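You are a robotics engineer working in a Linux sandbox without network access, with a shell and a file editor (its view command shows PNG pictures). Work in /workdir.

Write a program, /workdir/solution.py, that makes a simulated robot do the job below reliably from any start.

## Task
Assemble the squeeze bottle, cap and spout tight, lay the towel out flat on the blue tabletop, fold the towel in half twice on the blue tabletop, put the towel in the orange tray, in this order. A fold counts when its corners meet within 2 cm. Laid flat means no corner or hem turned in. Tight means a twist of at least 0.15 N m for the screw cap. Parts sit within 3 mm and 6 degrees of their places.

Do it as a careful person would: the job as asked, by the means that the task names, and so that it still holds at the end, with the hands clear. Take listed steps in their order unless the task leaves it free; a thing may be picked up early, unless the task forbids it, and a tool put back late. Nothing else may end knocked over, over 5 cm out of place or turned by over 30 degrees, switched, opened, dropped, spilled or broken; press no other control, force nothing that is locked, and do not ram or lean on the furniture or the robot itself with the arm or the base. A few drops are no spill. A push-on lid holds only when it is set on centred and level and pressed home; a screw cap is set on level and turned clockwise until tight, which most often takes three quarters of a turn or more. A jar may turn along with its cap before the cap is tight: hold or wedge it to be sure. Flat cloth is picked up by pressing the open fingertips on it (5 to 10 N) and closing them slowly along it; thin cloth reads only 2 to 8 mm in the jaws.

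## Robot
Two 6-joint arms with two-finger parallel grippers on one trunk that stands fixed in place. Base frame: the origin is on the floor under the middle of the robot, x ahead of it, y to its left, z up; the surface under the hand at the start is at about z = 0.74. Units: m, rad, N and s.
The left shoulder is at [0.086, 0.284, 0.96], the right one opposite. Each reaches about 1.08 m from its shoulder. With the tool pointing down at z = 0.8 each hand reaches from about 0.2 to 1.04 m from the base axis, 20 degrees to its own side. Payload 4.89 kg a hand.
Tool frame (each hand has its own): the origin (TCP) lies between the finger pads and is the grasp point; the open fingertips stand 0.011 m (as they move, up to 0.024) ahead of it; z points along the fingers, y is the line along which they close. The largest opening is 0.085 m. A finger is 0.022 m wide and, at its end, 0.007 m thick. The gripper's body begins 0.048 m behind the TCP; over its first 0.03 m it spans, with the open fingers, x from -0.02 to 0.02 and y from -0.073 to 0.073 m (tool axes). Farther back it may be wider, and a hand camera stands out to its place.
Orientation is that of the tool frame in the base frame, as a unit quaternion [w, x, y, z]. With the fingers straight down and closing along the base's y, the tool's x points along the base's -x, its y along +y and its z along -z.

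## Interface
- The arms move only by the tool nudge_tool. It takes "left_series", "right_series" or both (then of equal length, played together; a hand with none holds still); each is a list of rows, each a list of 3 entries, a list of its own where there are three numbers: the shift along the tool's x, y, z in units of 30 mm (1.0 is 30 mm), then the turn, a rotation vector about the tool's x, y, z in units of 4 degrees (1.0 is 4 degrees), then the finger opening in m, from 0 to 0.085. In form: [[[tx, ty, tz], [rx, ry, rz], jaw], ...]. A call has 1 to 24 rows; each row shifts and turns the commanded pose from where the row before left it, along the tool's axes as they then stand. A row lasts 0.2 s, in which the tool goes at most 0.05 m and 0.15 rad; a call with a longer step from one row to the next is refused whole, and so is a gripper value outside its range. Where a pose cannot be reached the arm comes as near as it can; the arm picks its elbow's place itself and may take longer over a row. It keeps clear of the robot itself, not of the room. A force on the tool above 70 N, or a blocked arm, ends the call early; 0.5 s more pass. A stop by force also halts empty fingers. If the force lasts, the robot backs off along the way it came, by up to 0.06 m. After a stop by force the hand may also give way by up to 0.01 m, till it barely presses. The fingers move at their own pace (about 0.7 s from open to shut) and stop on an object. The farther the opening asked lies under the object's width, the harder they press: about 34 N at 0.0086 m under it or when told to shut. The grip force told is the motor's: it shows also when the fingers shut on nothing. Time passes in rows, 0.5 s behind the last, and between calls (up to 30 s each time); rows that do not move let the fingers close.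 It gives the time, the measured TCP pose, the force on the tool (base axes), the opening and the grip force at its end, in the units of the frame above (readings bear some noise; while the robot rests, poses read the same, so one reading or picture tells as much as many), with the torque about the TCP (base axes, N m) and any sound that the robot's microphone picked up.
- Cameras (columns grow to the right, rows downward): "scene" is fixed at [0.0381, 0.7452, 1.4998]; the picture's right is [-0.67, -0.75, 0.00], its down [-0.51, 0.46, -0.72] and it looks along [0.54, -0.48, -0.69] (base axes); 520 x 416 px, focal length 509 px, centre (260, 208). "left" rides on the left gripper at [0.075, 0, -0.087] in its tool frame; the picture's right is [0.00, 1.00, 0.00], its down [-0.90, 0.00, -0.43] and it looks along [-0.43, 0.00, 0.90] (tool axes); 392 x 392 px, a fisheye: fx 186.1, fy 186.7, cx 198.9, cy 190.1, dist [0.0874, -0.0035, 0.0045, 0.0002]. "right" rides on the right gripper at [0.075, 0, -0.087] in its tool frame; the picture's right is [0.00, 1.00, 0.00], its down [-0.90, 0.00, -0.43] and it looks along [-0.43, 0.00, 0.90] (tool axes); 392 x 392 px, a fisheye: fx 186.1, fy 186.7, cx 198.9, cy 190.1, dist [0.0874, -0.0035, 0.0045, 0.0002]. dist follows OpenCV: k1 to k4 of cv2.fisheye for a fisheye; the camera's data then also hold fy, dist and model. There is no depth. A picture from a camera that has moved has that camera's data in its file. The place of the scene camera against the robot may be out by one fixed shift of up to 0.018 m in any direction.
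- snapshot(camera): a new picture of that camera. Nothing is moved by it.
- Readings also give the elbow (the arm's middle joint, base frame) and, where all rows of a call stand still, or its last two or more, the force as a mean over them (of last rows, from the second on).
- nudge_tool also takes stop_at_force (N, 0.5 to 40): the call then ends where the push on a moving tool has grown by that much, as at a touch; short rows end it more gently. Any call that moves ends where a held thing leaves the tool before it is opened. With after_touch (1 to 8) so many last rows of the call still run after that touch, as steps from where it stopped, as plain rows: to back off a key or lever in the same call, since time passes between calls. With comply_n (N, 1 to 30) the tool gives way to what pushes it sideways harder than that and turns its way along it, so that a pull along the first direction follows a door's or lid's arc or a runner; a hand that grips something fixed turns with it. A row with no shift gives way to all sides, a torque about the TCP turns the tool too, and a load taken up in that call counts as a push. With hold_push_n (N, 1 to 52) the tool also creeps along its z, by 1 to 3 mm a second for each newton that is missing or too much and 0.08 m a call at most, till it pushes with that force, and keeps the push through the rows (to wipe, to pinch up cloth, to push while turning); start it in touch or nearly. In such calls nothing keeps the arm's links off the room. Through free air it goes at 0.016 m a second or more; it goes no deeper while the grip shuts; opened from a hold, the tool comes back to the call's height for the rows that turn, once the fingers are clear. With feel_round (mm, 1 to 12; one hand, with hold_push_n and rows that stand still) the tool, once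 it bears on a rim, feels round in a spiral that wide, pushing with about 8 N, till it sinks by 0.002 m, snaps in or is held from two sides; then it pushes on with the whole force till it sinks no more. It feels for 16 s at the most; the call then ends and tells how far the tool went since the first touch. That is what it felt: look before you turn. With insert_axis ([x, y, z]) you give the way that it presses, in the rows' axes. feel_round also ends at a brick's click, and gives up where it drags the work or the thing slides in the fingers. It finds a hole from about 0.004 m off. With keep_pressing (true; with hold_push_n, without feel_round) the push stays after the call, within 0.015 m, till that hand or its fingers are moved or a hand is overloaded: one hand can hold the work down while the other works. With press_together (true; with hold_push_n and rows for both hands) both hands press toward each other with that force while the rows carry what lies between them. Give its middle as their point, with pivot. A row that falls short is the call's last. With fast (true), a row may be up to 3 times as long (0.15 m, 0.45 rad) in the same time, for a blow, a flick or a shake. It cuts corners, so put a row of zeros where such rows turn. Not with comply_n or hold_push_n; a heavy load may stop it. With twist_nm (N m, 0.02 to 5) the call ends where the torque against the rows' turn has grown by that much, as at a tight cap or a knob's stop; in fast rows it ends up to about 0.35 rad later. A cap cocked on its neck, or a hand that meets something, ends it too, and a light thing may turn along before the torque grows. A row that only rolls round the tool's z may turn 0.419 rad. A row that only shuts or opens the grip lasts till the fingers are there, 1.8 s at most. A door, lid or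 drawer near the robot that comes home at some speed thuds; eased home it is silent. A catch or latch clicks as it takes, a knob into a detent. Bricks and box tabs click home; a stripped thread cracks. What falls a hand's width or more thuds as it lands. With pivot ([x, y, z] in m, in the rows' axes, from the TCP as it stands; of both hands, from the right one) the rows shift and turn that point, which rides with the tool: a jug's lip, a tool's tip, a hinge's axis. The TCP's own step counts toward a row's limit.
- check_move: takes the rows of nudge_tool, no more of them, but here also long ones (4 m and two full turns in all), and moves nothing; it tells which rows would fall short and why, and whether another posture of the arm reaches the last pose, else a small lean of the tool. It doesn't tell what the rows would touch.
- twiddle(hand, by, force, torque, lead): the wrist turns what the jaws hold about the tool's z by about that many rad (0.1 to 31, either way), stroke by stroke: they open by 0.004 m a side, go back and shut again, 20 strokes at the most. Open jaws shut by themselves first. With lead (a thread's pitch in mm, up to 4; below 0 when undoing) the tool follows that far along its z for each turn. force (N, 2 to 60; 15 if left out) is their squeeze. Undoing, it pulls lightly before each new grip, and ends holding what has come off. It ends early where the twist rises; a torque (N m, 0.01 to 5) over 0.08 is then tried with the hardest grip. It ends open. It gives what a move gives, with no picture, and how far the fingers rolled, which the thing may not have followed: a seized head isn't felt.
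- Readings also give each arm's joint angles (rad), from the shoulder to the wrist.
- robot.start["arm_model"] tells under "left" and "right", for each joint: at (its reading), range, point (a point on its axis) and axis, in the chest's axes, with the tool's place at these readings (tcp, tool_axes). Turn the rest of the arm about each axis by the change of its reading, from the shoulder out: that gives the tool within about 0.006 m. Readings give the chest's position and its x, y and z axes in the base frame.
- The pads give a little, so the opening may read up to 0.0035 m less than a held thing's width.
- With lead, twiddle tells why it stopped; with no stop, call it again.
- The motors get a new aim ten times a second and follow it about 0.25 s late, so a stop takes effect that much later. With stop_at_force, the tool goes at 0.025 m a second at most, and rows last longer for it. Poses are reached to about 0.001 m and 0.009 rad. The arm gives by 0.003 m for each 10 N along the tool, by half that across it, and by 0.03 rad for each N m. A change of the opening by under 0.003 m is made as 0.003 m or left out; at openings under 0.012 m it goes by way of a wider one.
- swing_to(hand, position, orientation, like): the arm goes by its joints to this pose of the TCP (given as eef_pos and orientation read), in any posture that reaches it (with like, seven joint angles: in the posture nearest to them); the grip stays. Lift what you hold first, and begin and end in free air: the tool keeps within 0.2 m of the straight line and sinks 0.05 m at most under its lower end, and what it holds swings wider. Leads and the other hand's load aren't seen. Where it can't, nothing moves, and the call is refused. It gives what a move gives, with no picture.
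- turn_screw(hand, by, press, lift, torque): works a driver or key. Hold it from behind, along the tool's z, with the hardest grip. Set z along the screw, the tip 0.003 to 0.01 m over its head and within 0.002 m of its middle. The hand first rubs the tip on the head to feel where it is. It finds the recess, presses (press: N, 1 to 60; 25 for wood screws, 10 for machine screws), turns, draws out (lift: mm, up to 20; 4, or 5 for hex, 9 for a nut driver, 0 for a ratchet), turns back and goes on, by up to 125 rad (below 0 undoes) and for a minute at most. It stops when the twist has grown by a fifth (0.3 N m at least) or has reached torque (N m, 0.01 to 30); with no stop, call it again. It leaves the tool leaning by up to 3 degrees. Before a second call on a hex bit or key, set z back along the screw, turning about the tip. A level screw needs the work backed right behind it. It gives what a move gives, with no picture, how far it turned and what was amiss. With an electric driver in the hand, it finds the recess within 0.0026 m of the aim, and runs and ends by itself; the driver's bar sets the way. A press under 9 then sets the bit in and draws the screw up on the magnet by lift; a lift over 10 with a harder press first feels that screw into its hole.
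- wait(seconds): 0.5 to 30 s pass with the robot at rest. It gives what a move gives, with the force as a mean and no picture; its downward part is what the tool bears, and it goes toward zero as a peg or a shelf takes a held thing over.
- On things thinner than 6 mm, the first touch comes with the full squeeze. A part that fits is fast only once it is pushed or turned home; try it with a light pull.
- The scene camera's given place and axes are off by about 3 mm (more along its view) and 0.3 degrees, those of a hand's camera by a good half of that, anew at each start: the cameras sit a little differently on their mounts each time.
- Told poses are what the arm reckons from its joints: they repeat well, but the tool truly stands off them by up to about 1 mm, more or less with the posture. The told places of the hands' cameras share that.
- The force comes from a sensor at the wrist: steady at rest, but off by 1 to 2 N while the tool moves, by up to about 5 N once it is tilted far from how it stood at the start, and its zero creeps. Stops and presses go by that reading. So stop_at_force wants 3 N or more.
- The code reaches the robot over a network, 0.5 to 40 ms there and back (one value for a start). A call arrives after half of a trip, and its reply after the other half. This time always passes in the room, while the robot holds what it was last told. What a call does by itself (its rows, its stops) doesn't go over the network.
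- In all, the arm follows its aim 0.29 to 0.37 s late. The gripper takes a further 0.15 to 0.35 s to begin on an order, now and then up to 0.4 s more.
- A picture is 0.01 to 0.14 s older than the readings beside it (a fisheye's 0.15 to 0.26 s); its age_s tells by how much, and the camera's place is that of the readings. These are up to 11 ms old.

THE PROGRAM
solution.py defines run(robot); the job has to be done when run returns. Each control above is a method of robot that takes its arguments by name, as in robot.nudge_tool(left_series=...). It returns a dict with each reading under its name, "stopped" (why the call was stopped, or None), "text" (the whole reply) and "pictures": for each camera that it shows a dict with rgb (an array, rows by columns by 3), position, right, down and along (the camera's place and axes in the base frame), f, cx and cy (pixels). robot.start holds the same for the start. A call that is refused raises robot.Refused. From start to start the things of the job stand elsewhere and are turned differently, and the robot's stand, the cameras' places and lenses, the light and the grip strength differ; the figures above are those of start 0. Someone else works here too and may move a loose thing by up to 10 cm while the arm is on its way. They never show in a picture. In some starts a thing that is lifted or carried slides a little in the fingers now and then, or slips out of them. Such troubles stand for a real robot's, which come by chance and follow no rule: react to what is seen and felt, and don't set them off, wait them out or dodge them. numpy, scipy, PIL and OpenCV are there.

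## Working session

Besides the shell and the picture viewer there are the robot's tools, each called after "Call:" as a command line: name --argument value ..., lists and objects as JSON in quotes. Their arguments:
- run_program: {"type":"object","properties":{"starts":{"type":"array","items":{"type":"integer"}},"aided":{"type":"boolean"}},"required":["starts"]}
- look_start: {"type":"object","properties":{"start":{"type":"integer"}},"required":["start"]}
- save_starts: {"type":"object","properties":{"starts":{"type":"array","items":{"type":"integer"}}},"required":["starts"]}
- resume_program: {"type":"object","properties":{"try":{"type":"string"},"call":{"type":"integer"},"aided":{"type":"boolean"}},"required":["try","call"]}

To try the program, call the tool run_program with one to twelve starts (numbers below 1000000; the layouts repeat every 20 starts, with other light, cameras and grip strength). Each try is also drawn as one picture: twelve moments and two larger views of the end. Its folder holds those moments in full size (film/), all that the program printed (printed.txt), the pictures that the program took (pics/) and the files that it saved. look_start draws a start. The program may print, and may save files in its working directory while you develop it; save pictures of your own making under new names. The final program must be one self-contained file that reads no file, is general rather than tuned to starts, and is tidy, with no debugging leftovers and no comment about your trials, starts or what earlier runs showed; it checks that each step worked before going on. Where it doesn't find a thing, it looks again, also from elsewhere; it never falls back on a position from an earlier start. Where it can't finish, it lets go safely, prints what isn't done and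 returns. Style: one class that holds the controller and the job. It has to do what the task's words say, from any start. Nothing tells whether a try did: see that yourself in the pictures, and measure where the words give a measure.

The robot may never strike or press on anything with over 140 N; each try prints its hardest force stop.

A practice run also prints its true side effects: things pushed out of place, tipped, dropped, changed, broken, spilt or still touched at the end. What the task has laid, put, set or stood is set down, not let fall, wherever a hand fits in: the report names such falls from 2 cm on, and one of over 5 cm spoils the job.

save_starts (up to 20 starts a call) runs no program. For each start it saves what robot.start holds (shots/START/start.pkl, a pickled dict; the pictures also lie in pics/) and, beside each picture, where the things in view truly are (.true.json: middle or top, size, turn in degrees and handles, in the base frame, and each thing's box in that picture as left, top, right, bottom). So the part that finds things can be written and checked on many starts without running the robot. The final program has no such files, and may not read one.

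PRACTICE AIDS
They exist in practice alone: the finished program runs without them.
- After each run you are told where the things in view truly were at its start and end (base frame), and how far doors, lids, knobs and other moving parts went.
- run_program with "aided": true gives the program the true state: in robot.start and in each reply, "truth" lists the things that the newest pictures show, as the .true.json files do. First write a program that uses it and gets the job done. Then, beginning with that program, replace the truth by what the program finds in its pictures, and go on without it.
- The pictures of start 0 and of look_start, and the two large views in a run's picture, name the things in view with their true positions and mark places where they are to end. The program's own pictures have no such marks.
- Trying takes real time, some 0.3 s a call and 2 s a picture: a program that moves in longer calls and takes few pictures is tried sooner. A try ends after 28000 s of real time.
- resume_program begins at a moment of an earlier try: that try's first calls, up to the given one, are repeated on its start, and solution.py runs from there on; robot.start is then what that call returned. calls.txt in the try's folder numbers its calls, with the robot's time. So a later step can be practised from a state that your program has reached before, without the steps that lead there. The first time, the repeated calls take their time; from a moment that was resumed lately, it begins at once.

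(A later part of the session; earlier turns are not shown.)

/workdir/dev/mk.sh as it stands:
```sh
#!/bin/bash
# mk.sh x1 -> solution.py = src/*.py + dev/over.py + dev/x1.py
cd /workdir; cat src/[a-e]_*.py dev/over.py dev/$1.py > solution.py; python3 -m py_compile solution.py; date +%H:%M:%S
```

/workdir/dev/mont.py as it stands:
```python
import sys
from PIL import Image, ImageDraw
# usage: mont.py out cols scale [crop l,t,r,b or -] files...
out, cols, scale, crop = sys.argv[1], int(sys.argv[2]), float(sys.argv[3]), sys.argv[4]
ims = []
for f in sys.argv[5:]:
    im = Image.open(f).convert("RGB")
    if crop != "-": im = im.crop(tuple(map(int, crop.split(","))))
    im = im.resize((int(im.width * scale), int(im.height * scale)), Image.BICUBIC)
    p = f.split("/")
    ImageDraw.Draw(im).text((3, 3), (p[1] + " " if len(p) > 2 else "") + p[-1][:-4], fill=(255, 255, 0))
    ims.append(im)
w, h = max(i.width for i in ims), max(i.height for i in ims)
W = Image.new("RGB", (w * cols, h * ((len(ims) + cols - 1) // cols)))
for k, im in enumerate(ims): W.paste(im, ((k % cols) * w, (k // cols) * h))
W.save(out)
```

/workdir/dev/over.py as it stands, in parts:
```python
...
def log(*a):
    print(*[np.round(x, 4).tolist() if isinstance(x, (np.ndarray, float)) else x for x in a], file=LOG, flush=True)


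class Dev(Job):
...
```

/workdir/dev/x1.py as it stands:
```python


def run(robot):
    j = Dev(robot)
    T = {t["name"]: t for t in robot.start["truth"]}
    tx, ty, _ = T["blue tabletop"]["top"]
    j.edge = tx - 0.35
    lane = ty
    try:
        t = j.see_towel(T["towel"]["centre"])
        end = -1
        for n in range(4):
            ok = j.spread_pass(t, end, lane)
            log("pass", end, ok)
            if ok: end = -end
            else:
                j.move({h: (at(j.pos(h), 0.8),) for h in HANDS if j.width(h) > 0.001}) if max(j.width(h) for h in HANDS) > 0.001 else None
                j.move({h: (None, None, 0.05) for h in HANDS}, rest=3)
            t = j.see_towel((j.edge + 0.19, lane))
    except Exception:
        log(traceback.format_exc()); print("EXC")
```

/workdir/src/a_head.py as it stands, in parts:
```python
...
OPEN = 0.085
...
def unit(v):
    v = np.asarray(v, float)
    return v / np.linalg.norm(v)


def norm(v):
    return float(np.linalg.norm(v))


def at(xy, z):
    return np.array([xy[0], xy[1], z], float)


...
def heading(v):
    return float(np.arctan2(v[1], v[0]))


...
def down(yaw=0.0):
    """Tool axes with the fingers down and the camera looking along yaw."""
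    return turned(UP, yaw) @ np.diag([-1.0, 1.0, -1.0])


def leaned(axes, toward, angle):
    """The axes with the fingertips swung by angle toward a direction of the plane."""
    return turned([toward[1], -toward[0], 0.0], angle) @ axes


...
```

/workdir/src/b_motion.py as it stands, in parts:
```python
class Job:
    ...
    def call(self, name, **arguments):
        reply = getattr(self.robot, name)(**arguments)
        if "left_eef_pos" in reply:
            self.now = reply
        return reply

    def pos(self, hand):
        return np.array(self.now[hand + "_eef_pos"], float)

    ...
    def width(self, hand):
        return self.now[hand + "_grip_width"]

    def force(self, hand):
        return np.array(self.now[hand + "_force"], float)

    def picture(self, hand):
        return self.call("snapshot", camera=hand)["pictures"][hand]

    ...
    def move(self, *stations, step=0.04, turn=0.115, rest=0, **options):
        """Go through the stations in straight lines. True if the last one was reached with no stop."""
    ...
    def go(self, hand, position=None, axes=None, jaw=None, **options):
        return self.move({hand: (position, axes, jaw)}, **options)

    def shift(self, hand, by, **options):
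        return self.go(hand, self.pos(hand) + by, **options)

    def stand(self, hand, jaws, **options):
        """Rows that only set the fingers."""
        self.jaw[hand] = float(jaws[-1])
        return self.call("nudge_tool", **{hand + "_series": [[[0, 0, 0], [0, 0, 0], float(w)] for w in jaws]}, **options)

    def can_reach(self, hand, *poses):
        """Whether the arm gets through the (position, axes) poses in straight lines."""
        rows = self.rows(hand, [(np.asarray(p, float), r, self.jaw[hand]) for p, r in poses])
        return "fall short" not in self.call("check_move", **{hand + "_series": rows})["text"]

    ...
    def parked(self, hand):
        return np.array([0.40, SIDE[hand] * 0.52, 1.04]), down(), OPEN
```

View /workdir/tmp/m.png

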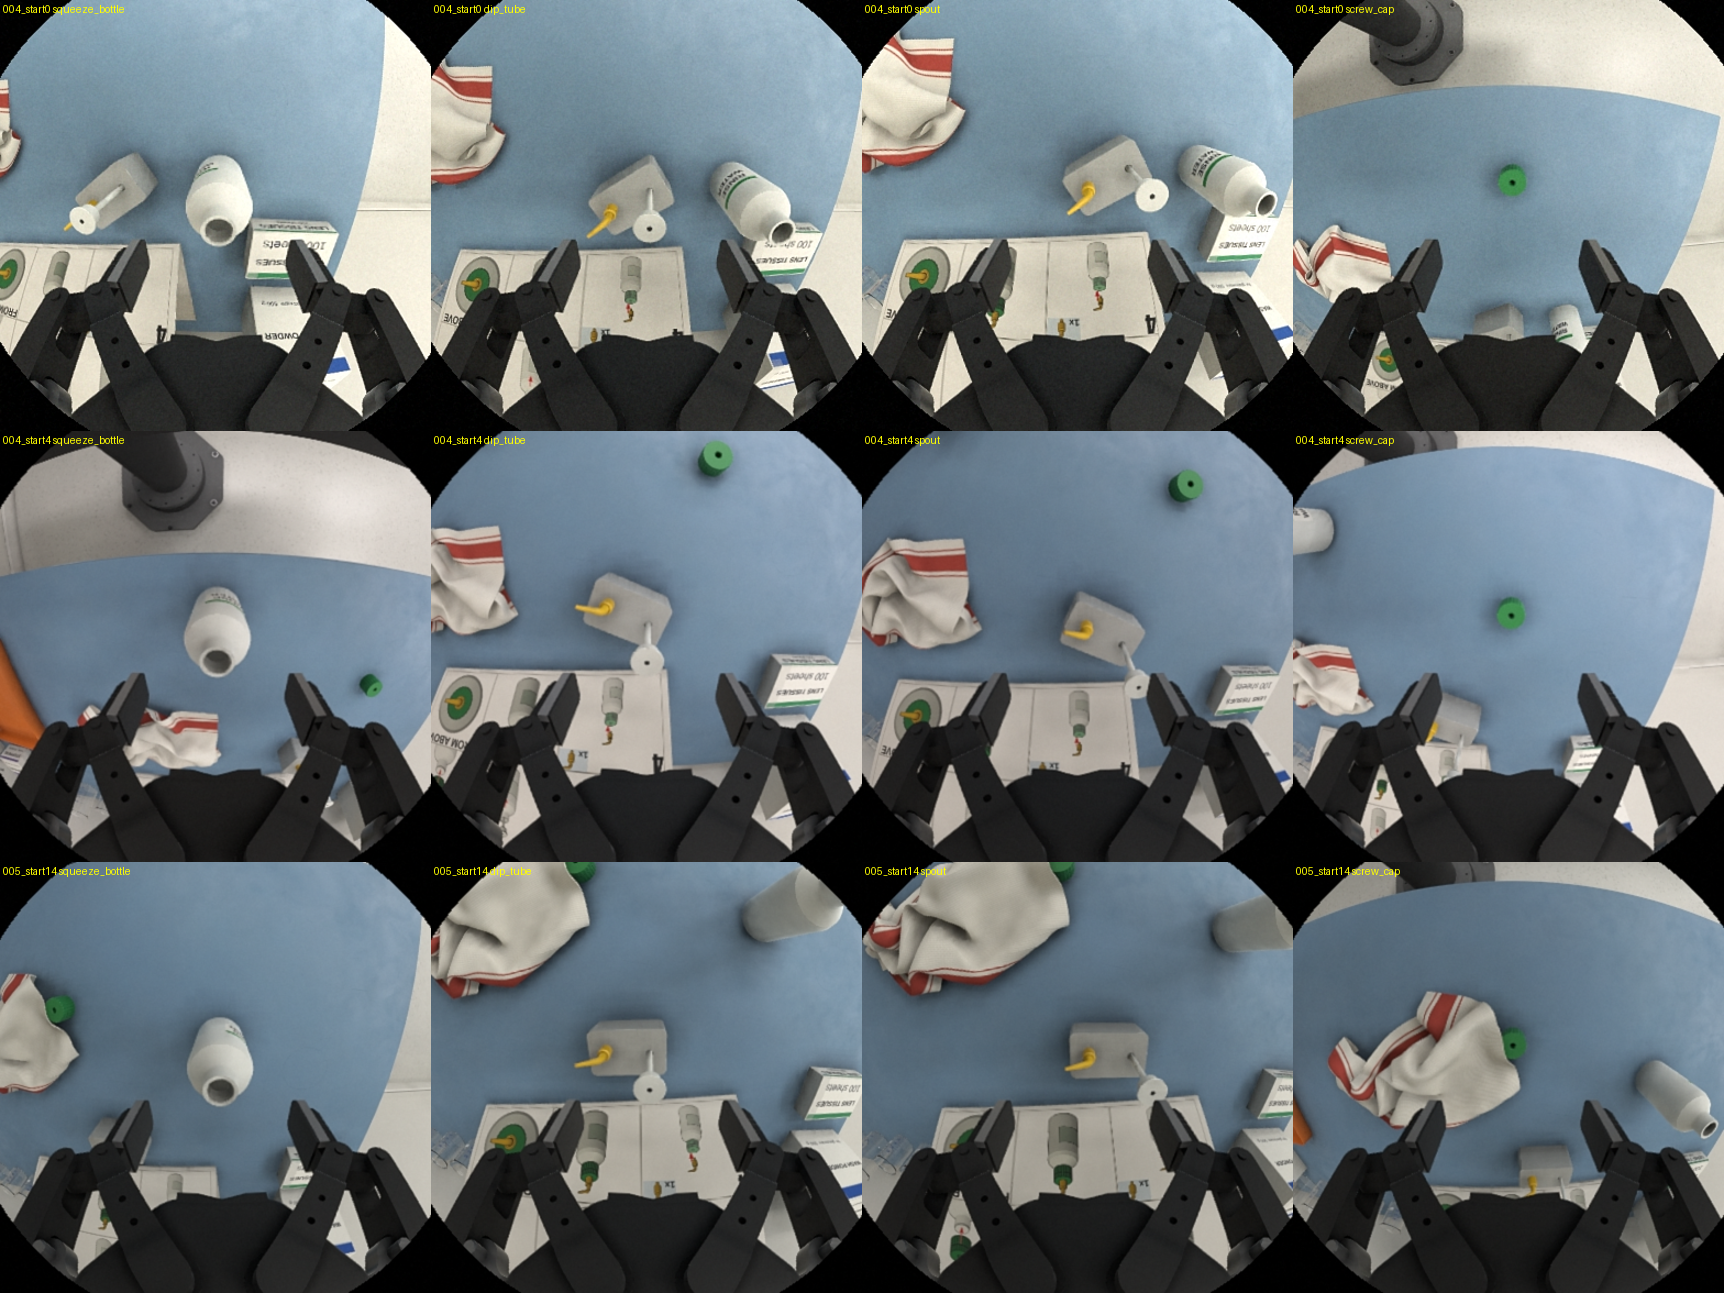

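View /workdir/start0/pics/000_scene.png

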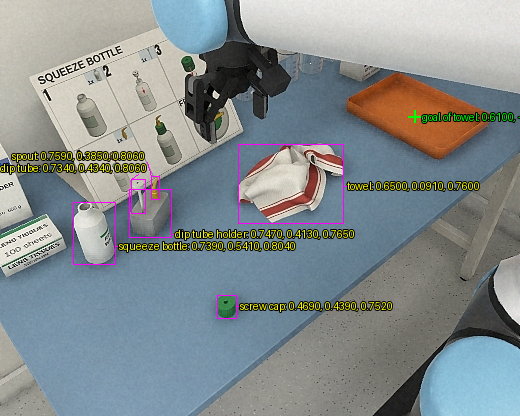

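```bash
cd /workdir; cat > dev/x2.py <<'EOF'


def run(robot):
    j = Dev(robot)
    T = {t["name"]: t for t in robot.start["truth"]}
    log(T)
    def shot(name, target, toward, lean, dist=0.04):
        # camera above the fingers, looking along toward
        R = leaned(down(heading(toward) + np.pi), toward, lean)
        p = np.array(target) - dist * R[:, 2] + 0.03 * R[:, 0] * 0
        log(name, j.can_reach("left", (p + [0, 0, 0.1], R), (p, R)))
        j.move({"left": (p + [0, 0, 0.1], R, OPEN)}, {"left": (p,)}, rest=2)
        pic = j.picture("left")
        cv2.imwrite(name + ".png", pic["rgb"][..., ::-1])
        j.shift("left", [0, 0, 0.1])
    def shot2(name, target, toward, lean, dist=0.04):
        # camera under the fingers
        R = leaned(down(heading(toward)), toward, lean)
        p = np.array(target) - dist * R[:, 2]
        log(name, j.can_reach("left", (p + [0, 0, 0.1], R), (p, R)))
        j.move({"left": (p + [0, 0, 0.1], R, OPEN)}, {"left": (p,)}, rest=2)
        pic = j.picture("left")
        cv2.imwrite(name + ".png", pic["rgb"][..., ::-1])
        j.shift("left", [0, 0, 0.1])
    try:
        j.go("right", *j.parked("right"))
        tube, spout, bottle = (np.array(T[n]["centre"]) for n in ("dip tube", "spout", "squeeze bottle"))
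        shot2("tube", at(tube, 0.875), unit([1, 0.3]), 0.95, 0.02)
        shot2("spout", at(spout, 0.85), unit([1, 0.3]), 0.8, 0.02)
        shot2("neck", at(bottle, 0.875), unit([1, 0.0]), 0.95, 0.02)
        shot2("leaf1", (0.8, 0.36, 0.98), unit([1, 0.0]), 0.8, 0.06)
        shot2("leaf2", (0.78, 0.30, 0.9), unit([1, 0.0]), 0.8, 0.06)
    except Exception:
        log(traceback.format_exc()); print("EXC")
EOF
dev/mk.sh x2
```

```text
05:13:00
```

Call:
run_program --starts '[0]' --aided true

```text
start 0: the program ran to its end; ended at 23 s after 21 calls; force stops 0; side effects: none; picture: runs/012_start0/film.png
truly, at the start (base frame, m): squeeze bottle middle [0.739, 0.541, 0.804], turned -37.0 degrees; dip tube middle [0.734, 0.434, 0.806], turned -59.0 degrees; screw cap middle [0.469, 0.439, 0.752], turned -122.0 degrees; spout middle [0.759, 0.385, 0.806], turned -59.0 degrees; towel middle [0.65, 0.091, 0.76], its own corners [[0.599, 0.023, 0.741], [0.655, -0.021, 0.743], [0.639, 0.209, 0.741], [0.576, 0.231, 0.741]], 28% lying open; blue tabletop top [0.72, 0.05, 0.74], turned 90.0 degrees; tray top [0.61, -0.315, 0.744], turned -90.0 degrees; dip tube holder middle [0.747, 0.413, 0.765], turned -59.0 degrees
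truly, at the end (base frame, m): squeeze bottle middle [0.739, 0.541, 0.804], turned -37.0 degrees; dip tube middle [0.734, 0.434, 0.806], turned -59.0 degrees; screw cap middle [0.469, 0.439, 0.752], turned -122.0 degrees; spout middle [0.759, 0.385, 0.806], turned -59.0 degrees; towel middle [0.65, 0.091, 0.76], its own corners [[0.599, 0.023, 0.741], [0.655, -0.021, 0.743], [0.639, 0.209, 0.741], [0.576, 0.231, 0.741]], 28% lying open; blue tabletop top [0.72, 0.05, 0.74], turned 90.0 degrees; tray top [0.61, -0.315, 0.744], turned -90.0 degrees; squeeze bottle leaflet middle [0.947, 0.279, 0.873], turned -86.0 degrees; dip tube holder middle [0.747, 0.413, 0.765], turned -59.0 degrees; orange tray middle [0.61, -0.315, 0.757], turned -90.0 degrees
```

```bash
cd /workdir; cut -c1-200 runs/012_start0/log.txt | tail -7; python3 dev/mont.py tmp/m.png 3 2.0 50,0,342,292 runs/012_start0/{tube,spout,neck,leaf1,leaf2}.png
```

```text
tube True
spout True
  MOVE SHORT at call 7 None {'left': ([0.745, 0.381, 0.864], [0.7454, 0.3817, 0.8764])}
  MOVE SHORT at call 9 None {'left': ([0.745, 0.382, 0.976], [0.7451, 0.3845, 0.9639])}
neck True
leaf1 True
leaf2 True
```

View /workdir/tmp/m.png

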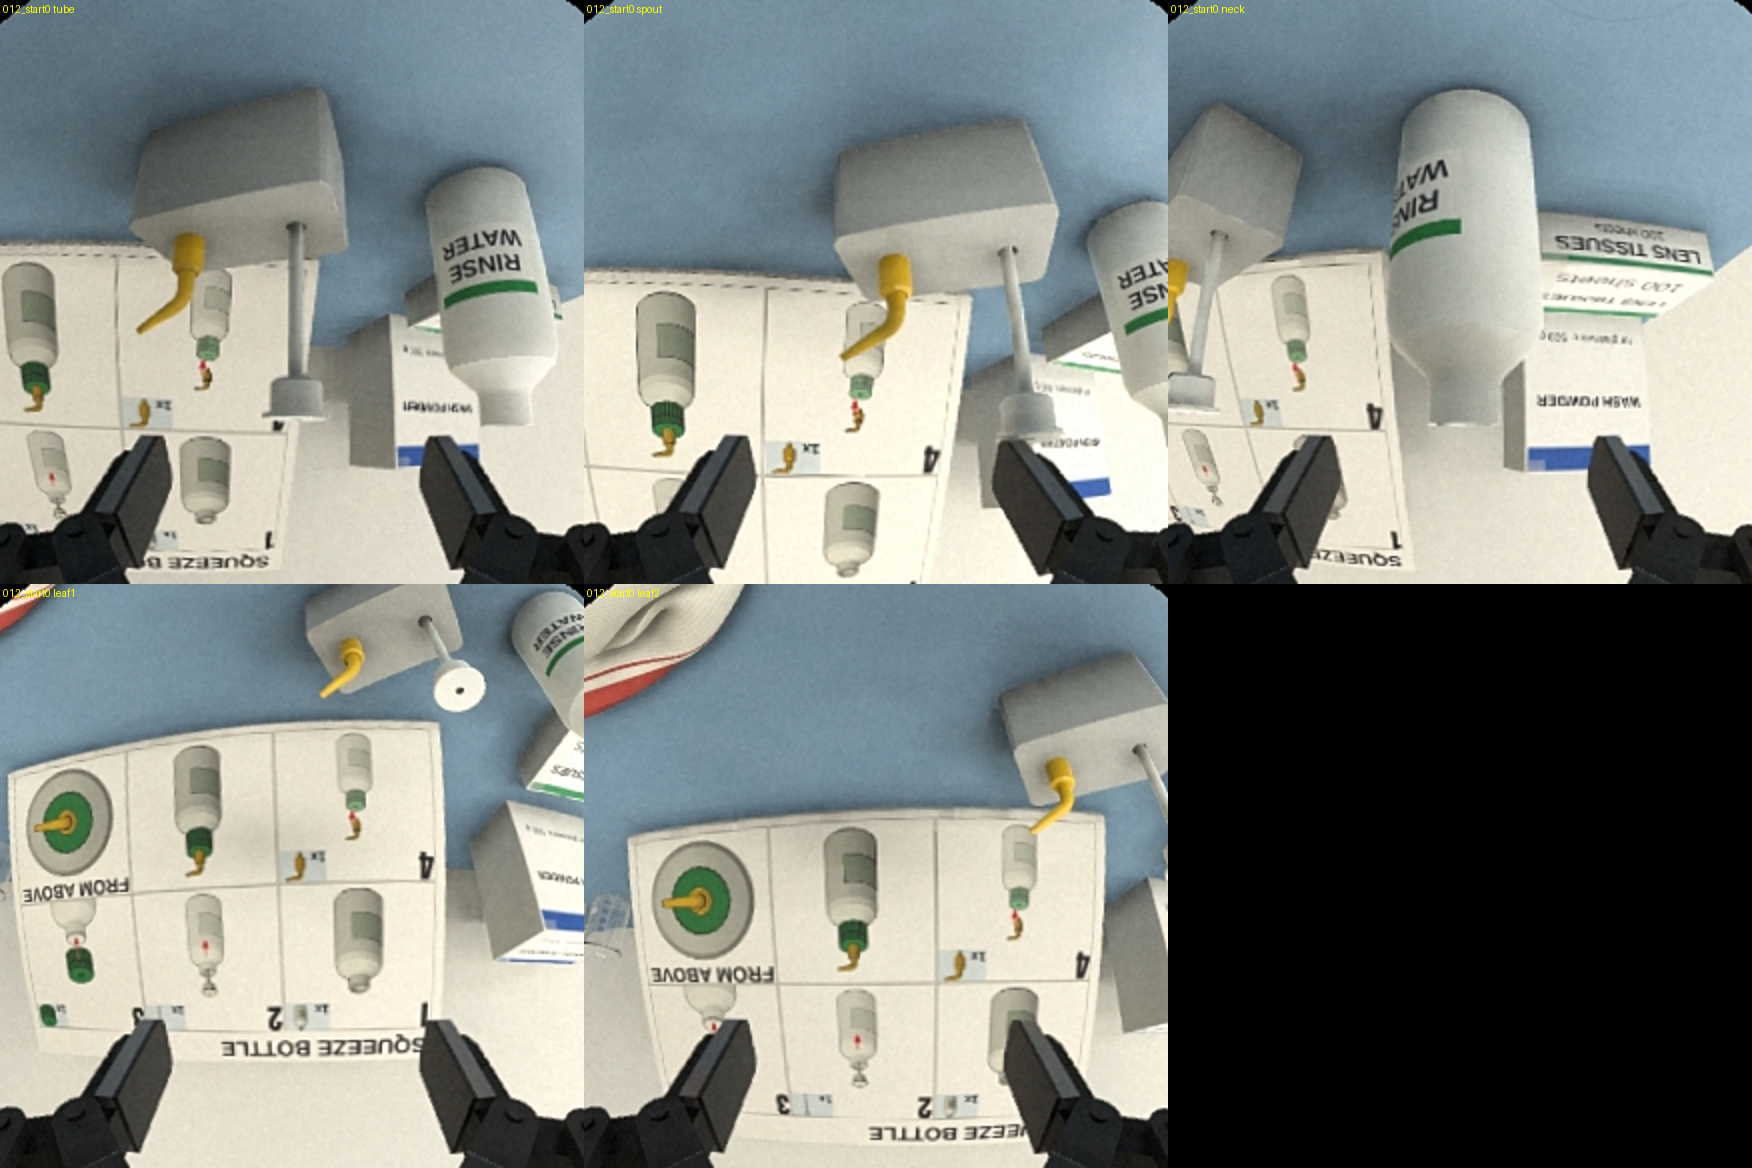

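```bash
cd /workdir
cat > dev/x3.py <<'EOF'


def run(robot):
    j = Dev(robot)
    T = {t["name"]: t for t in robot.start["truth"]}
    h = "left"
    def tell(tag):
        pic = j.picture(h)
        cv2.imwrite("s%03d_%s.png" % (j.calls, tag), pic["rgb"][..., ::-1])
        log(tag, j.calls, "pos", j.pos(h), "w", j.width(h), "F", j.force(h), "T", j.now["left_wrist_torque"], "q6", j.now["left_joint angles"][-1])
        for n in ("squeeze bottle", "dip tube", "screw cap", "spout"):
            t = j.truth.get(n)
            if t: log("     ", n, {k: v for k, v in t.items() if k not in ("name", "box", "size")})
    def exact(p, R, jaw=None):
        j.go(h, p, R, jaw, rest=2)
        if norm(j.pos(h) - p) > 0.0004: j.go(h, p, R, rest=2)
    try:
        j.go("right", *j.parked("right"))
        j.truth.update(T)
        tube, spout, bottle, cap = (np.array(T[n]["centre"]) for n in ("dip tube", "spout", "squeeze bottle", "screw cap"))
        R = down()
        j.go(h, at(tube, 0.93), R, 0.045)
        exact(at(tube, 0.885), R)
        tell("attube")
        j.stand(h, [0.03, 0.02, 0.02])
        tell("tubegrip")
        j.go(h, at(tube, 1.03), step=0.02)
        exact(at(bottle, 1.02), R)
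        tell("tubeover")
        j.go(h, at(bottle, 0.915), step=0.012, rest=1)
        tell("tubein")
        j.go(h, at(bottle, 0.88), step=0.003, stop_at_force=5)
        tell("tubetouch")
        j.stand(h, [0.04, 0.04])
        j.go(h, at(bottle, 0.92))
        tell("tubefree")
        j.stand(h, [0.0, 0.0])
        j.go(h, at(bottle, 0.885), step=0.003, stop_at_force=4)
        tell("tubetop")
        j.stand(h, [0.0] * 8, hold_push_n=20)
        tell("tubepush")
        j.go(h, at(bottle, 0.95), R, 0.06)
        j.move({h: (at(cap, 0.95), R)}, {h: (at(cap, 0.82), R)})
        exact(at(cap, 0.773), R)
        j.stand(h, [0.04, 0.0, 0.0])
        tell("capgrip")
        j.move({h: (at(cap, 0.95), R)})
        R = down(2.0)
        j.go(h, at(bottle, 0.95) - [0.0, 0, 0], down(0.0))
        R = down(0.0)
        exact(at(bottle, 0.912), R)
        tell("capover")
        j.go(h, at(bottle, 0.87), step=0.002, stop_at_force=4)
        tell("captouch")
        for k in range(6):
            row = [[0, 0, 0], [0, 0, 2.0], 0.0]
            j.call("nudge_tool", left_series=[row] * 8, hold_push_n=20, twist_nm=0.3)
            tell("turn%d" % k)
            log(j.now["stopped"], j.now["text"][:300])
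            if j.now["stopped"]: break
            if k % 2 == 1:
                j.stand(h, [0.045, 0.045])
                j.go(h, j.pos(h), down(0.0), turn=0.14)
                j.stand(h, [0.0, 0.0])
    except Exception:
        log(traceback.format_exc()); print("EXC")
EOF
dev/mk.sh x3
```

```text
05:15:27
```

Call:
run_program --starts '[4]' --aided true

```text
start 4: the program ran to its end; ended at 87 s after 56 calls; force stops 0; side effects: wu bottle is still touched; wu cap is still touched; picture: runs/013_start4/film.png
truly, at the start (base frame, m): squeeze bottle middle [0.379, 0.202, 0.804], turned -117.0 degrees; dip tube middle [0.682, 0.395, 0.806], turned -114.0 degrees; screw cap middle [0.503, 0.467, 0.752], turned -27.0 degrees; spout middle [0.657, 0.347, 0.806], turned -114.0 degrees; towel middle [0.626, 0.058, 0.757], its own corners [[0.571, -0.016, 0.741], [0.641, -0.055, 0.749], [0.626, 0.189, 0.741], [0.561, 0.201, 0.741]], 26% lying open; blue tabletop top [0.67, 0.05, 0.74], turned 90.0 degrees; tray top [0.56, -0.315, 0.744], turned -90.0 degrees; dip tube holder middle [0.673, 0.373, 0.765], turned -114.0 degrees; lens tissues carton middle [0.79, 0.64, 0.757], turned -93.0 degrees; squeeze bottle leaflet middle [0.871, 0.215, 0.873], turned -88.0 degrees; wash powder carton middle [0.93, 0.65, 0.82], turned -96.0 degrees
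truly, at the end (base frame, m): squeeze bottle middle [0.381, 0.202, 0.804], turned -124.0 degrees; screw cap middle [0.382, 0.202, 0.87], turned -52.0 degrees; spout middle [0.657, 0.347, 0.806], turned -114.0 degrees; towel middle [0.626, 0.058, 0.757], its own corners [[0.571, -0.016, 0.741], [0.641, -0.055, 0.749], [0.626, 0.189, 0.741], [0.561, 0.201, 0.741]], 26% lying open; blue tabletop top [0.67, 0.05, 0.74], turned 90.0 degrees; tray top [0.56, -0.315, 0.744], turned -90.0 degrees; dip tube holder middle [0.673, 0.373, 0.765], turned -114.0 degrees; orange tray middle [0.56, -0.315, 0.757], turned -90.0 degrees
```

```bash
cd /workdir; cut -c1-250 runs/013_start4/log.txt | awk '!/^ /{print; next} {k=$1 $2; if (last[k]!=$0) print; last[k]=$0}'; grep -h -o "\['.*" runs/013_start4/trace.txt | sort | uniq -c | cut -c1-260
```

```text
attube 4 pos [0.682, 0.3949, 0.8848] w 0.0451 F [0.3, 0.3, 0.0] T [-0.06, 0.04, 0.0] q6 -0.178
      squeeze bottle {'centre': [0.379, 0.202, 0.804], 'yaw': -117.0, 'tilt': 0, 'foot_top_z': [0.74, 0.868]}
      dip tube {'centre': [0.682, 0.395, 0.806], 'yaw': -114.0, 'tilt': 0, 'foot_top_z': [0.746, 0.866]}
      screw cap {'centre': [0.503, 0.467, 0.752], 'yaw': -27.0, 'tilt': 0, 'foot_top_z': [0.74, 0.765]}
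      spout {'centre': [0.657, 0.347, 0.806], 'yaw': -114.0, 'tilt': 0, 'foot_top_z': [0.781, 0.831]}
tubegrip 6 pos [0.682, 0.3949, 0.8849] w 0.0235 F [0.1, 0.4, -0.1] T [-0.06, 0.03, 0.01] q6 -0.178
tubeover 10 pos [0.3793, 0.2021, 1.0198] w 0.0235 F [0.2, 0.4, -0.3] T [-0.07, 0.02, 0.0] q6 0.251
      dip tube {'centre': [0.38, 0.202, 0.941], 'yaw': -113.0, 'tilt': 0, 'foot_top_z': [0.881, 1.001]}
tubein 12 pos [0.379, 0.202, 0.9161] w 0.0235 F [0.0, 0.7, 0.0] T [-0.11, 0.0, 0.0] q6 0.251
      dip tube {'centre': [0.379, 0.202, 0.837], 'yaw': -113.0, 'tilt': 0, 'foot_top_z': [0.777, 0.897]}
tubetouch 14 pos [0.3793, 0.2019, 0.8911] w 0.0235 F [-0.1, 0.5, 0.2] T [-0.09, 0.03, 0.01] q6 0.251
      dip tube {'centre': [0.38, 0.202, 0.812], 'yaw': -113.0, 'tilt': 0, 'foot_top_z': [0.752, 0.872]}
tubefree 17 pos [0.3787, 0.2024, 0.9201] w 0.04 F [0.1, 0.1, -1.1] T [-0.02, 0.02, -0.02] q6 0.251
      dip tube {'centre': [0.378, 0.202, 0.81], 'yaw': -115.0, 'tilt': 0, 'foot_top_z': [0.75, 0.87]}
tubetop 20 pos [0.379, 0.2023, 0.8937] w 0.0 F [0.4, -0.2, 0.9] T [0.01, 0.1, 0.01] q6 0.251
      dip tube {'centre': [0.379, 0.202, 0.81], 'yaw': -115.0, 'tilt': 0, 'foot_top_z': [0.75, 0.87]}
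tubepush 22 pos [0.3803, 0.2019, 0.8876] w 0.0 F [-0.5, 0.4, 16.3] T [-0.07, 0.1, 0.01] q6 0.251
      squeeze bottle {'centre': [0.379, 0.202, 0.801], 'yaw': -117.0, 'tilt': 0, 'foot_top_z': [0.737, 0.865]}
      dip tube {'centre': [0.379, 0.202, 0.804], 'yaw': -115.0, 'tilt': 0, 'foot_top_z': [0.744, 0.864]}
capgrip 28 pos [0.5026, 0.4669, 0.7732] w 0.0328 F [0.1, 0.1, 0.2] T [-0.02, 0.03, 0.01] q6 -0.414
      squeeze bottle {'centre': [0.379, 0.202, 0.804], 'yaw': -117.0, 'tilt': 0, 'foot_top_z': [0.74, 0.868]}
      dip tube {'centre': [0.379, 0.202, 0.81], 'yaw': -115.0, 'tilt': 0, 'foot_top_z': [0.75, 0.87]}
capover 33 pos [0.3789, 0.2023, 0.9115] w 0.0328 F [0.3, 0.2, 0.2] T [-0.05, 0.05, 0.0] q6 0.246
      screw cap {'centre': [0.379, 0.202, 0.891], 'yaw': -27.0, 'tilt': 0, 'foot_top_z': [0.878, 0.904]}
captouch 35 pos [0.3794, 0.2021, 0.8936] w 0.0328 F [0.2, 0.5, 1.0] T [-0.06, 0.06, -0.01] q6 0.246
      squeeze bottle {'centre': [0.379, 0.203, 0.804], 'yaw': -117.0, 'tilt': 0, 'foot_top_z': [0.74, 0.868]}
      dip tube {'centre': [0.38, 0.202, 0.81], 'yaw': -115.0, 'tilt': 0, 'foot_top_z': [0.75, 0.87]}
      screw cap {'centre': [0.38, 0.202, 0.873], 'yaw': -27.0, 'tilt': 0, 'foot_top_z': [0.861, 0.886]}
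turn0 37 pos [0.3806, 0.2018, 0.8926] w 0.0328 F [-1.3, 2.9, 21.2] T [-0.16, 0.1, 0.04] q6 -0.871
      squeeze bottle {'centre': [0.38, 0.202, 0.804], 'yaw': -119.0, 'tilt': 0, 'foot_top_z': [0.74, 0.868]}
      dip tube {'centre': [0.381, 0.202, 0.81], 'yaw': -117.0, 'tilt': 0, 'foot_top_z': [0.75, 0.87]}
      screw cap {'centre': [0.381, 0.202, 0.872], 'yaw': -91.0, 'tilt': 0, 'foot_top_z': [0.86, 0.885]}
None time: 51.7
left_eef_pos: [0.3806, 0.2018, 0.8926]
left_orientation: [0.001, 0.528, 0.849, -0.001]
left_force: [-1.3, 2.9, 21.2]
left_wrist_torque: [-0.16, 0.1, 0.04]
left_grip_width: 0.0328
left_finger_force: 26.5
left_joint angles: [0.243, -0.093, 0.0, 2.351, 2.258, 1.569, -0.871]
left_elbow: [0.02
turn1 39 pos [0.3804, 0.2018, 0.8923] w 0.0328 F [-0.9, 0.4, 18.9] T [-0.02, 0.21, 0.03] q6 -1.99
      squeeze bottle {'centre': [0.381, 0.202, 0.804], 'yaw': -119.0, 'tilt': 0, 'foot_top_z': [0.74, 0.868]}
      screw cap {'centre': [0.381, 0.202, 0.872], 'yaw': -155.0, 'tilt': 0, 'foot_top_z': [0.859, 0.884]}
None time: 54.0
left_eef_pos: [0.3804, 0.2018, 0.8923]
left_orientation: [0.001, 0.899, 0.438, 0.0]
left_force: [-0.9, 0.4, 18.9]
left_wrist_torque: [-0.02, 0.21, 0.03]
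left_grip_width: 0.0328
left_finger_force: 26.3
left_joint angles: [0.243, -0.091, 0.0, 2.353, 2.262, 1.571, -1.99]
left_elbow: [0.021, 
turn2 44 pos [0.3813, 0.2013, 0.8841] w 0.0325 F [-1.1, 0.9, 20.5] T [-0.16, 0.13, 0.04] q6 -0.869
      squeeze bottle {'centre': [0.381, 0.202, 0.804], 'yaw': -121.0, 'tilt': 0, 'foot_top_z': [0.74, 0.868]}
      dip tube {'centre': [0.381, 0.201, 0.81], 'yaw': -119.0, 'tilt': 0, 'foot_top_z': [0.75, 0.87]}
      screw cap {'centre': [0.381, 0.201, 0.871], 'yaw': 141.0, 'tilt': 0, 'foot_top_z': [0.859, 0.884]}
None time: 64.0
left_eef_pos: [0.3813, 0.2013, 0.8841]
left_orientation: [-0.001, 0.529, 0.848, 0.002]
left_force: [-1.1, 0.9, 20.5]
left_wrist_torque: [-0.16, 0.13, 0.04]
left_grip_width: 0.0325
left_finger_force: 26.4
left_joint angles: [0.246, -0.072, 0.0, 2.36, 2.288, 1.574, -0.869]
left_elbow: [0.02
turn3 46 pos [0.3815, 0.201, 0.8836] w 0.0325 F [0.0, 1.0, 17.7] T [-0.22, -0.04, 0.03] q6 -1.986
      squeeze bottle {'centre': [0.381, 0.201, 0.804], 'yaw': -121.0, 'tilt': 0, 'foot_top_z': [0.74, 0.868]}
      screw cap {'centre': [0.381, 0.201, 0.871], 'yaw': 77.0, 'tilt': 0, 'foot_top_z': [0.858, 0.883]}
None time: 66.3
left_eef_pos: [0.3815, 0.201, 0.8836]
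left_orientation: [-0.001, 0.898, 0.439, 0.001]
left_force: [0.0, 1.0, 17.7]
left_wrist_torque: [-0.22, -0.04, 0.03]
left_grip_width: 0.0325
left_finger_force: 26.4
left_joint angles: [0.248, -0.07, 0.0, 2.36, 2.292, 1.574, -1.986]
left_elbow: [0.0291
turn4 51 pos [0.3807, 0.2022, 0.8753] w 0.0319 F [-1.2, 2.9, 20.2] T [0.09, -0.08, 0.03] q6 -0.866
      squeeze bottle {'centre': [0.382, 0.201, 0.804], 'yaw': -122.0, 'tilt': 0, 'foot_top_z': [0.74, 0.868]}
      dip tube {'centre': [0.382, 0.201, 0.81], 'yaw': -119.0, 'tilt': 0, 'foot_top_z': [0.75, 0.87]}
      screw cap {'centre': [0.382, 0.201, 0.87], 'yaw': 14.0, 'tilt': 0, 'foot_top_z': [0.858, 0.883]}
None time: 76.6
left_eef_pos: [0.3807, 0.2022, 0.8753]
left_orientation: [0.001, 0.527, 0.85, 0.001]
left_force: [-1.2, 2.9, 20.2]
left_wrist_torque: [0.09, -0.08, 0.03]
left_grip_width: 0.0319
left_finger_force: 25.3
left_joint angles: [0.244, -0.054, 0.0, 2.375, 2.323, 1.573, -0.866]
left_elbow: [0.036
turn5 53 pos [0.3816, 0.2015, 0.8747] w 0.0319 F [1.5, 0.4, 19.2] T [-0.13, -0.01, 0.03] q6 -1.984
      squeeze bottle {'centre': [0.381, 0.201, 0.804], 'yaw': -122.0, 'tilt': 0, 'foot_top_z': [0.74, 0.868]}
      dip tube {'centre': [0.381, 0.201, 0.81], 'yaw': -119.0, 'tilt': 0, 'foot_top_z': [0.75, 0.87]}
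      screw cap {'centre': [0.381, 0.201, 0.87], 'yaw': -50.0, 'tilt': 0, 'foot_top_z': [0.857, 0.882]}
None time: 78.9
left_eef_pos: [0.3816, 0.2015, 0.8747]
left_orientation: [0.0, 0.898, 0.441, 0.001]
left_force: [1.5, 0.4, 19.2]
left_wrist_torque: [-0.13, -0.01, 0.03]
left_grip_width: 0.0319
left_finger_force: 25.9
left_joint angles: [0.244, -0.052, 0.0, 2.375, 2.327, 1.573, -1.984]
left_elbow: [0.0369
```

```bash
cd /workdir; cat > dev/bt.py <<'EOF'


def helpers(j, h="left"):
    last = {}
    def tell(tag):
        pic = j.picture(h)
        cv2.imwrite("s%03d_%s.png" % (j.calls, tag), pic["rgb"][..., ::-1])
        log(tag, j.calls, "pos", j.pos(h), "w", j.width(h), "F", j.force(h), "T", j.now["left_wrist_torque"], "q6", j.now["left_joint angles"][-1], j.now.get("stopped") or "")
        for n in ("squeeze bottle", "dip tube", "screw cap", "spout", "dip tube holder"):
            t = j.truth.get(n)
            if t:
                d = [v for k, v in t.items() if k not in ("name", "box", "size")]
                if last.get(n) != d: log("     ", n, d)
                last[n] = d
    def exact(p, R, jaw=None):
        j.go(h, p, R, jaw, rest=2)
        if norm(j.pos(h) - p) > 0.0004: j.go(h, p, R, rest=2)
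    return tell, exact
EOF
cat > dev/mk.sh <<'EOF'
#!/bin/bash
# mk.sh x1 -> solution.py = src/*.py + dev/over.py + dev/bt.py + dev/x1.py
cd /workdir; cat src/[a-f]_*.py dev/over.py dev/bt.py dev/$1.py > solution.py; python3 -m py_compile solution.py; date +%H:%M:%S
EOF
cat > dev/x4.py <<'EOF'


def run(robot):
    j = Dev(robot)
    h = "left"
    tell, exact = helpers(j)
    try:
        tell("begin")
        b = np.array([0.3815, 0.2012, 0.888])
        for k in range(5):
            j.shift(h, [0, 0, 0.006], step=0.002, rest=1)
            j.stand(h, [0.045, 0.045])
            j.go(h, b - [0, 0, 0.0015 * k], None)
            q = j.now["left_joint angles"][-1]
            n = int((2.6 - q) / 0.4)
            j.call("nudge_tool", left_series=[[[0, 0, 0], [0, 0, -0.4 / np.radians(4)], 0.045]] * n)
            j.stand(h, [0.0, 0.0])
            j.stand(h, [0.0] * 3, hold_push_n=20)
            tell("grip%d" % k)
            for m in range(3):
                j.call("nudge_tool", left_series=[[[0, 0, 0], [0, 0, 1.5], 0.0]] * 16, hold_push_n=20, twist_nm=0.25)
                tell("turn%d" % k)
                if j.now["stopped"]: break
            if j.now["stopped"]: break
        for m in range(4):
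            j.call("nudge_tool", left_series=[[[0, 0, 0], [0, 0, 0.5], 0.0]] * 2 + [[[0, 0, 0], [0, 0, 0], 0.0]] * 3, hold_push_n=20 + 8 * m)
            tell("more")
    except Exception:
        log(traceback.format_exc()); print("EXC")
EOF
dev/mk.sh x4; tail -3 runs/013_start4/calls.txt | cut -c1-150
```

```text
05:18:42
54 81.2 s nudge_tool
55 85.1 s nudge_tool
56 86.8 s nudge_tool
```

Call:
resume_program --try "013_start4" --call 52 --aided true

```text
start 4: the program ran to its end; ended at 206 s after 74 calls; force stops 0; side effects: wu bottle is still touched; wu cap is still touched; picture: runs/014_start4/film.png
truly, at the start (base frame, m): squeeze bottle middle [0.379, 0.202, 0.804], turned -117.0 degrees; dip tube middle [0.682, 0.395, 0.806], turned -114.0 degrees; screw cap middle [0.503, 0.467, 0.752], turned -27.0 degrees; spout middle [0.657, 0.347, 0.806], turned -114.0 degrees; towel middle [0.626, 0.058, 0.757], its own corners [[0.571, -0.016, 0.741], [0.641, -0.055, 0.749], [0.626, 0.189, 0.741], [0.561, 0.201, 0.741]], 26% lying open; blue tabletop top [0.67, 0.05, 0.74], turned 90.0 degrees; tray top [0.56, -0.315, 0.744], turned -90.0 degrees; dip tube holder middle [0.673, 0.373, 0.765], turned -114.0 degrees; lens tissues carton middle [0.79, 0.64, 0.757], turned -93.0 degrees; squeeze bottle leaflet middle [0.871, 0.215, 0.873], turned -88.0 degrees; wash powder carton middle [0.93, 0.65, 0.82], turned -96.0 degrees
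truly, at the end (base frame, m): squeeze bottle middle [0.384, 0.201, 0.803], turned -28.0 degrees; screw cap middle [0.384, 0.201, 0.865], turned -16.0 degrees; spout middle [0.657, 0.347, 0.806], turned -114.0 degrees; towel middle [0.626, 0.058, 0.757], its own corners [[0.571, -0.016, 0.741], [0.641, -0.055, 0.749], [0.626, 0.189, 0.741], [0.561, 0.201, 0.741]], 26% lying open; blue tabletop top [0.67, 0.05, 0.74], turned 90.0 degrees; tray top [0.56, -0.315, 0.744], turned -90.0 degrees; dip tube holder middle [0.673, 0.373, 0.765], turned -114.0 degrees; orange tray middle [0.56, -0.315, 0.757], turned -90.0 degrees
```

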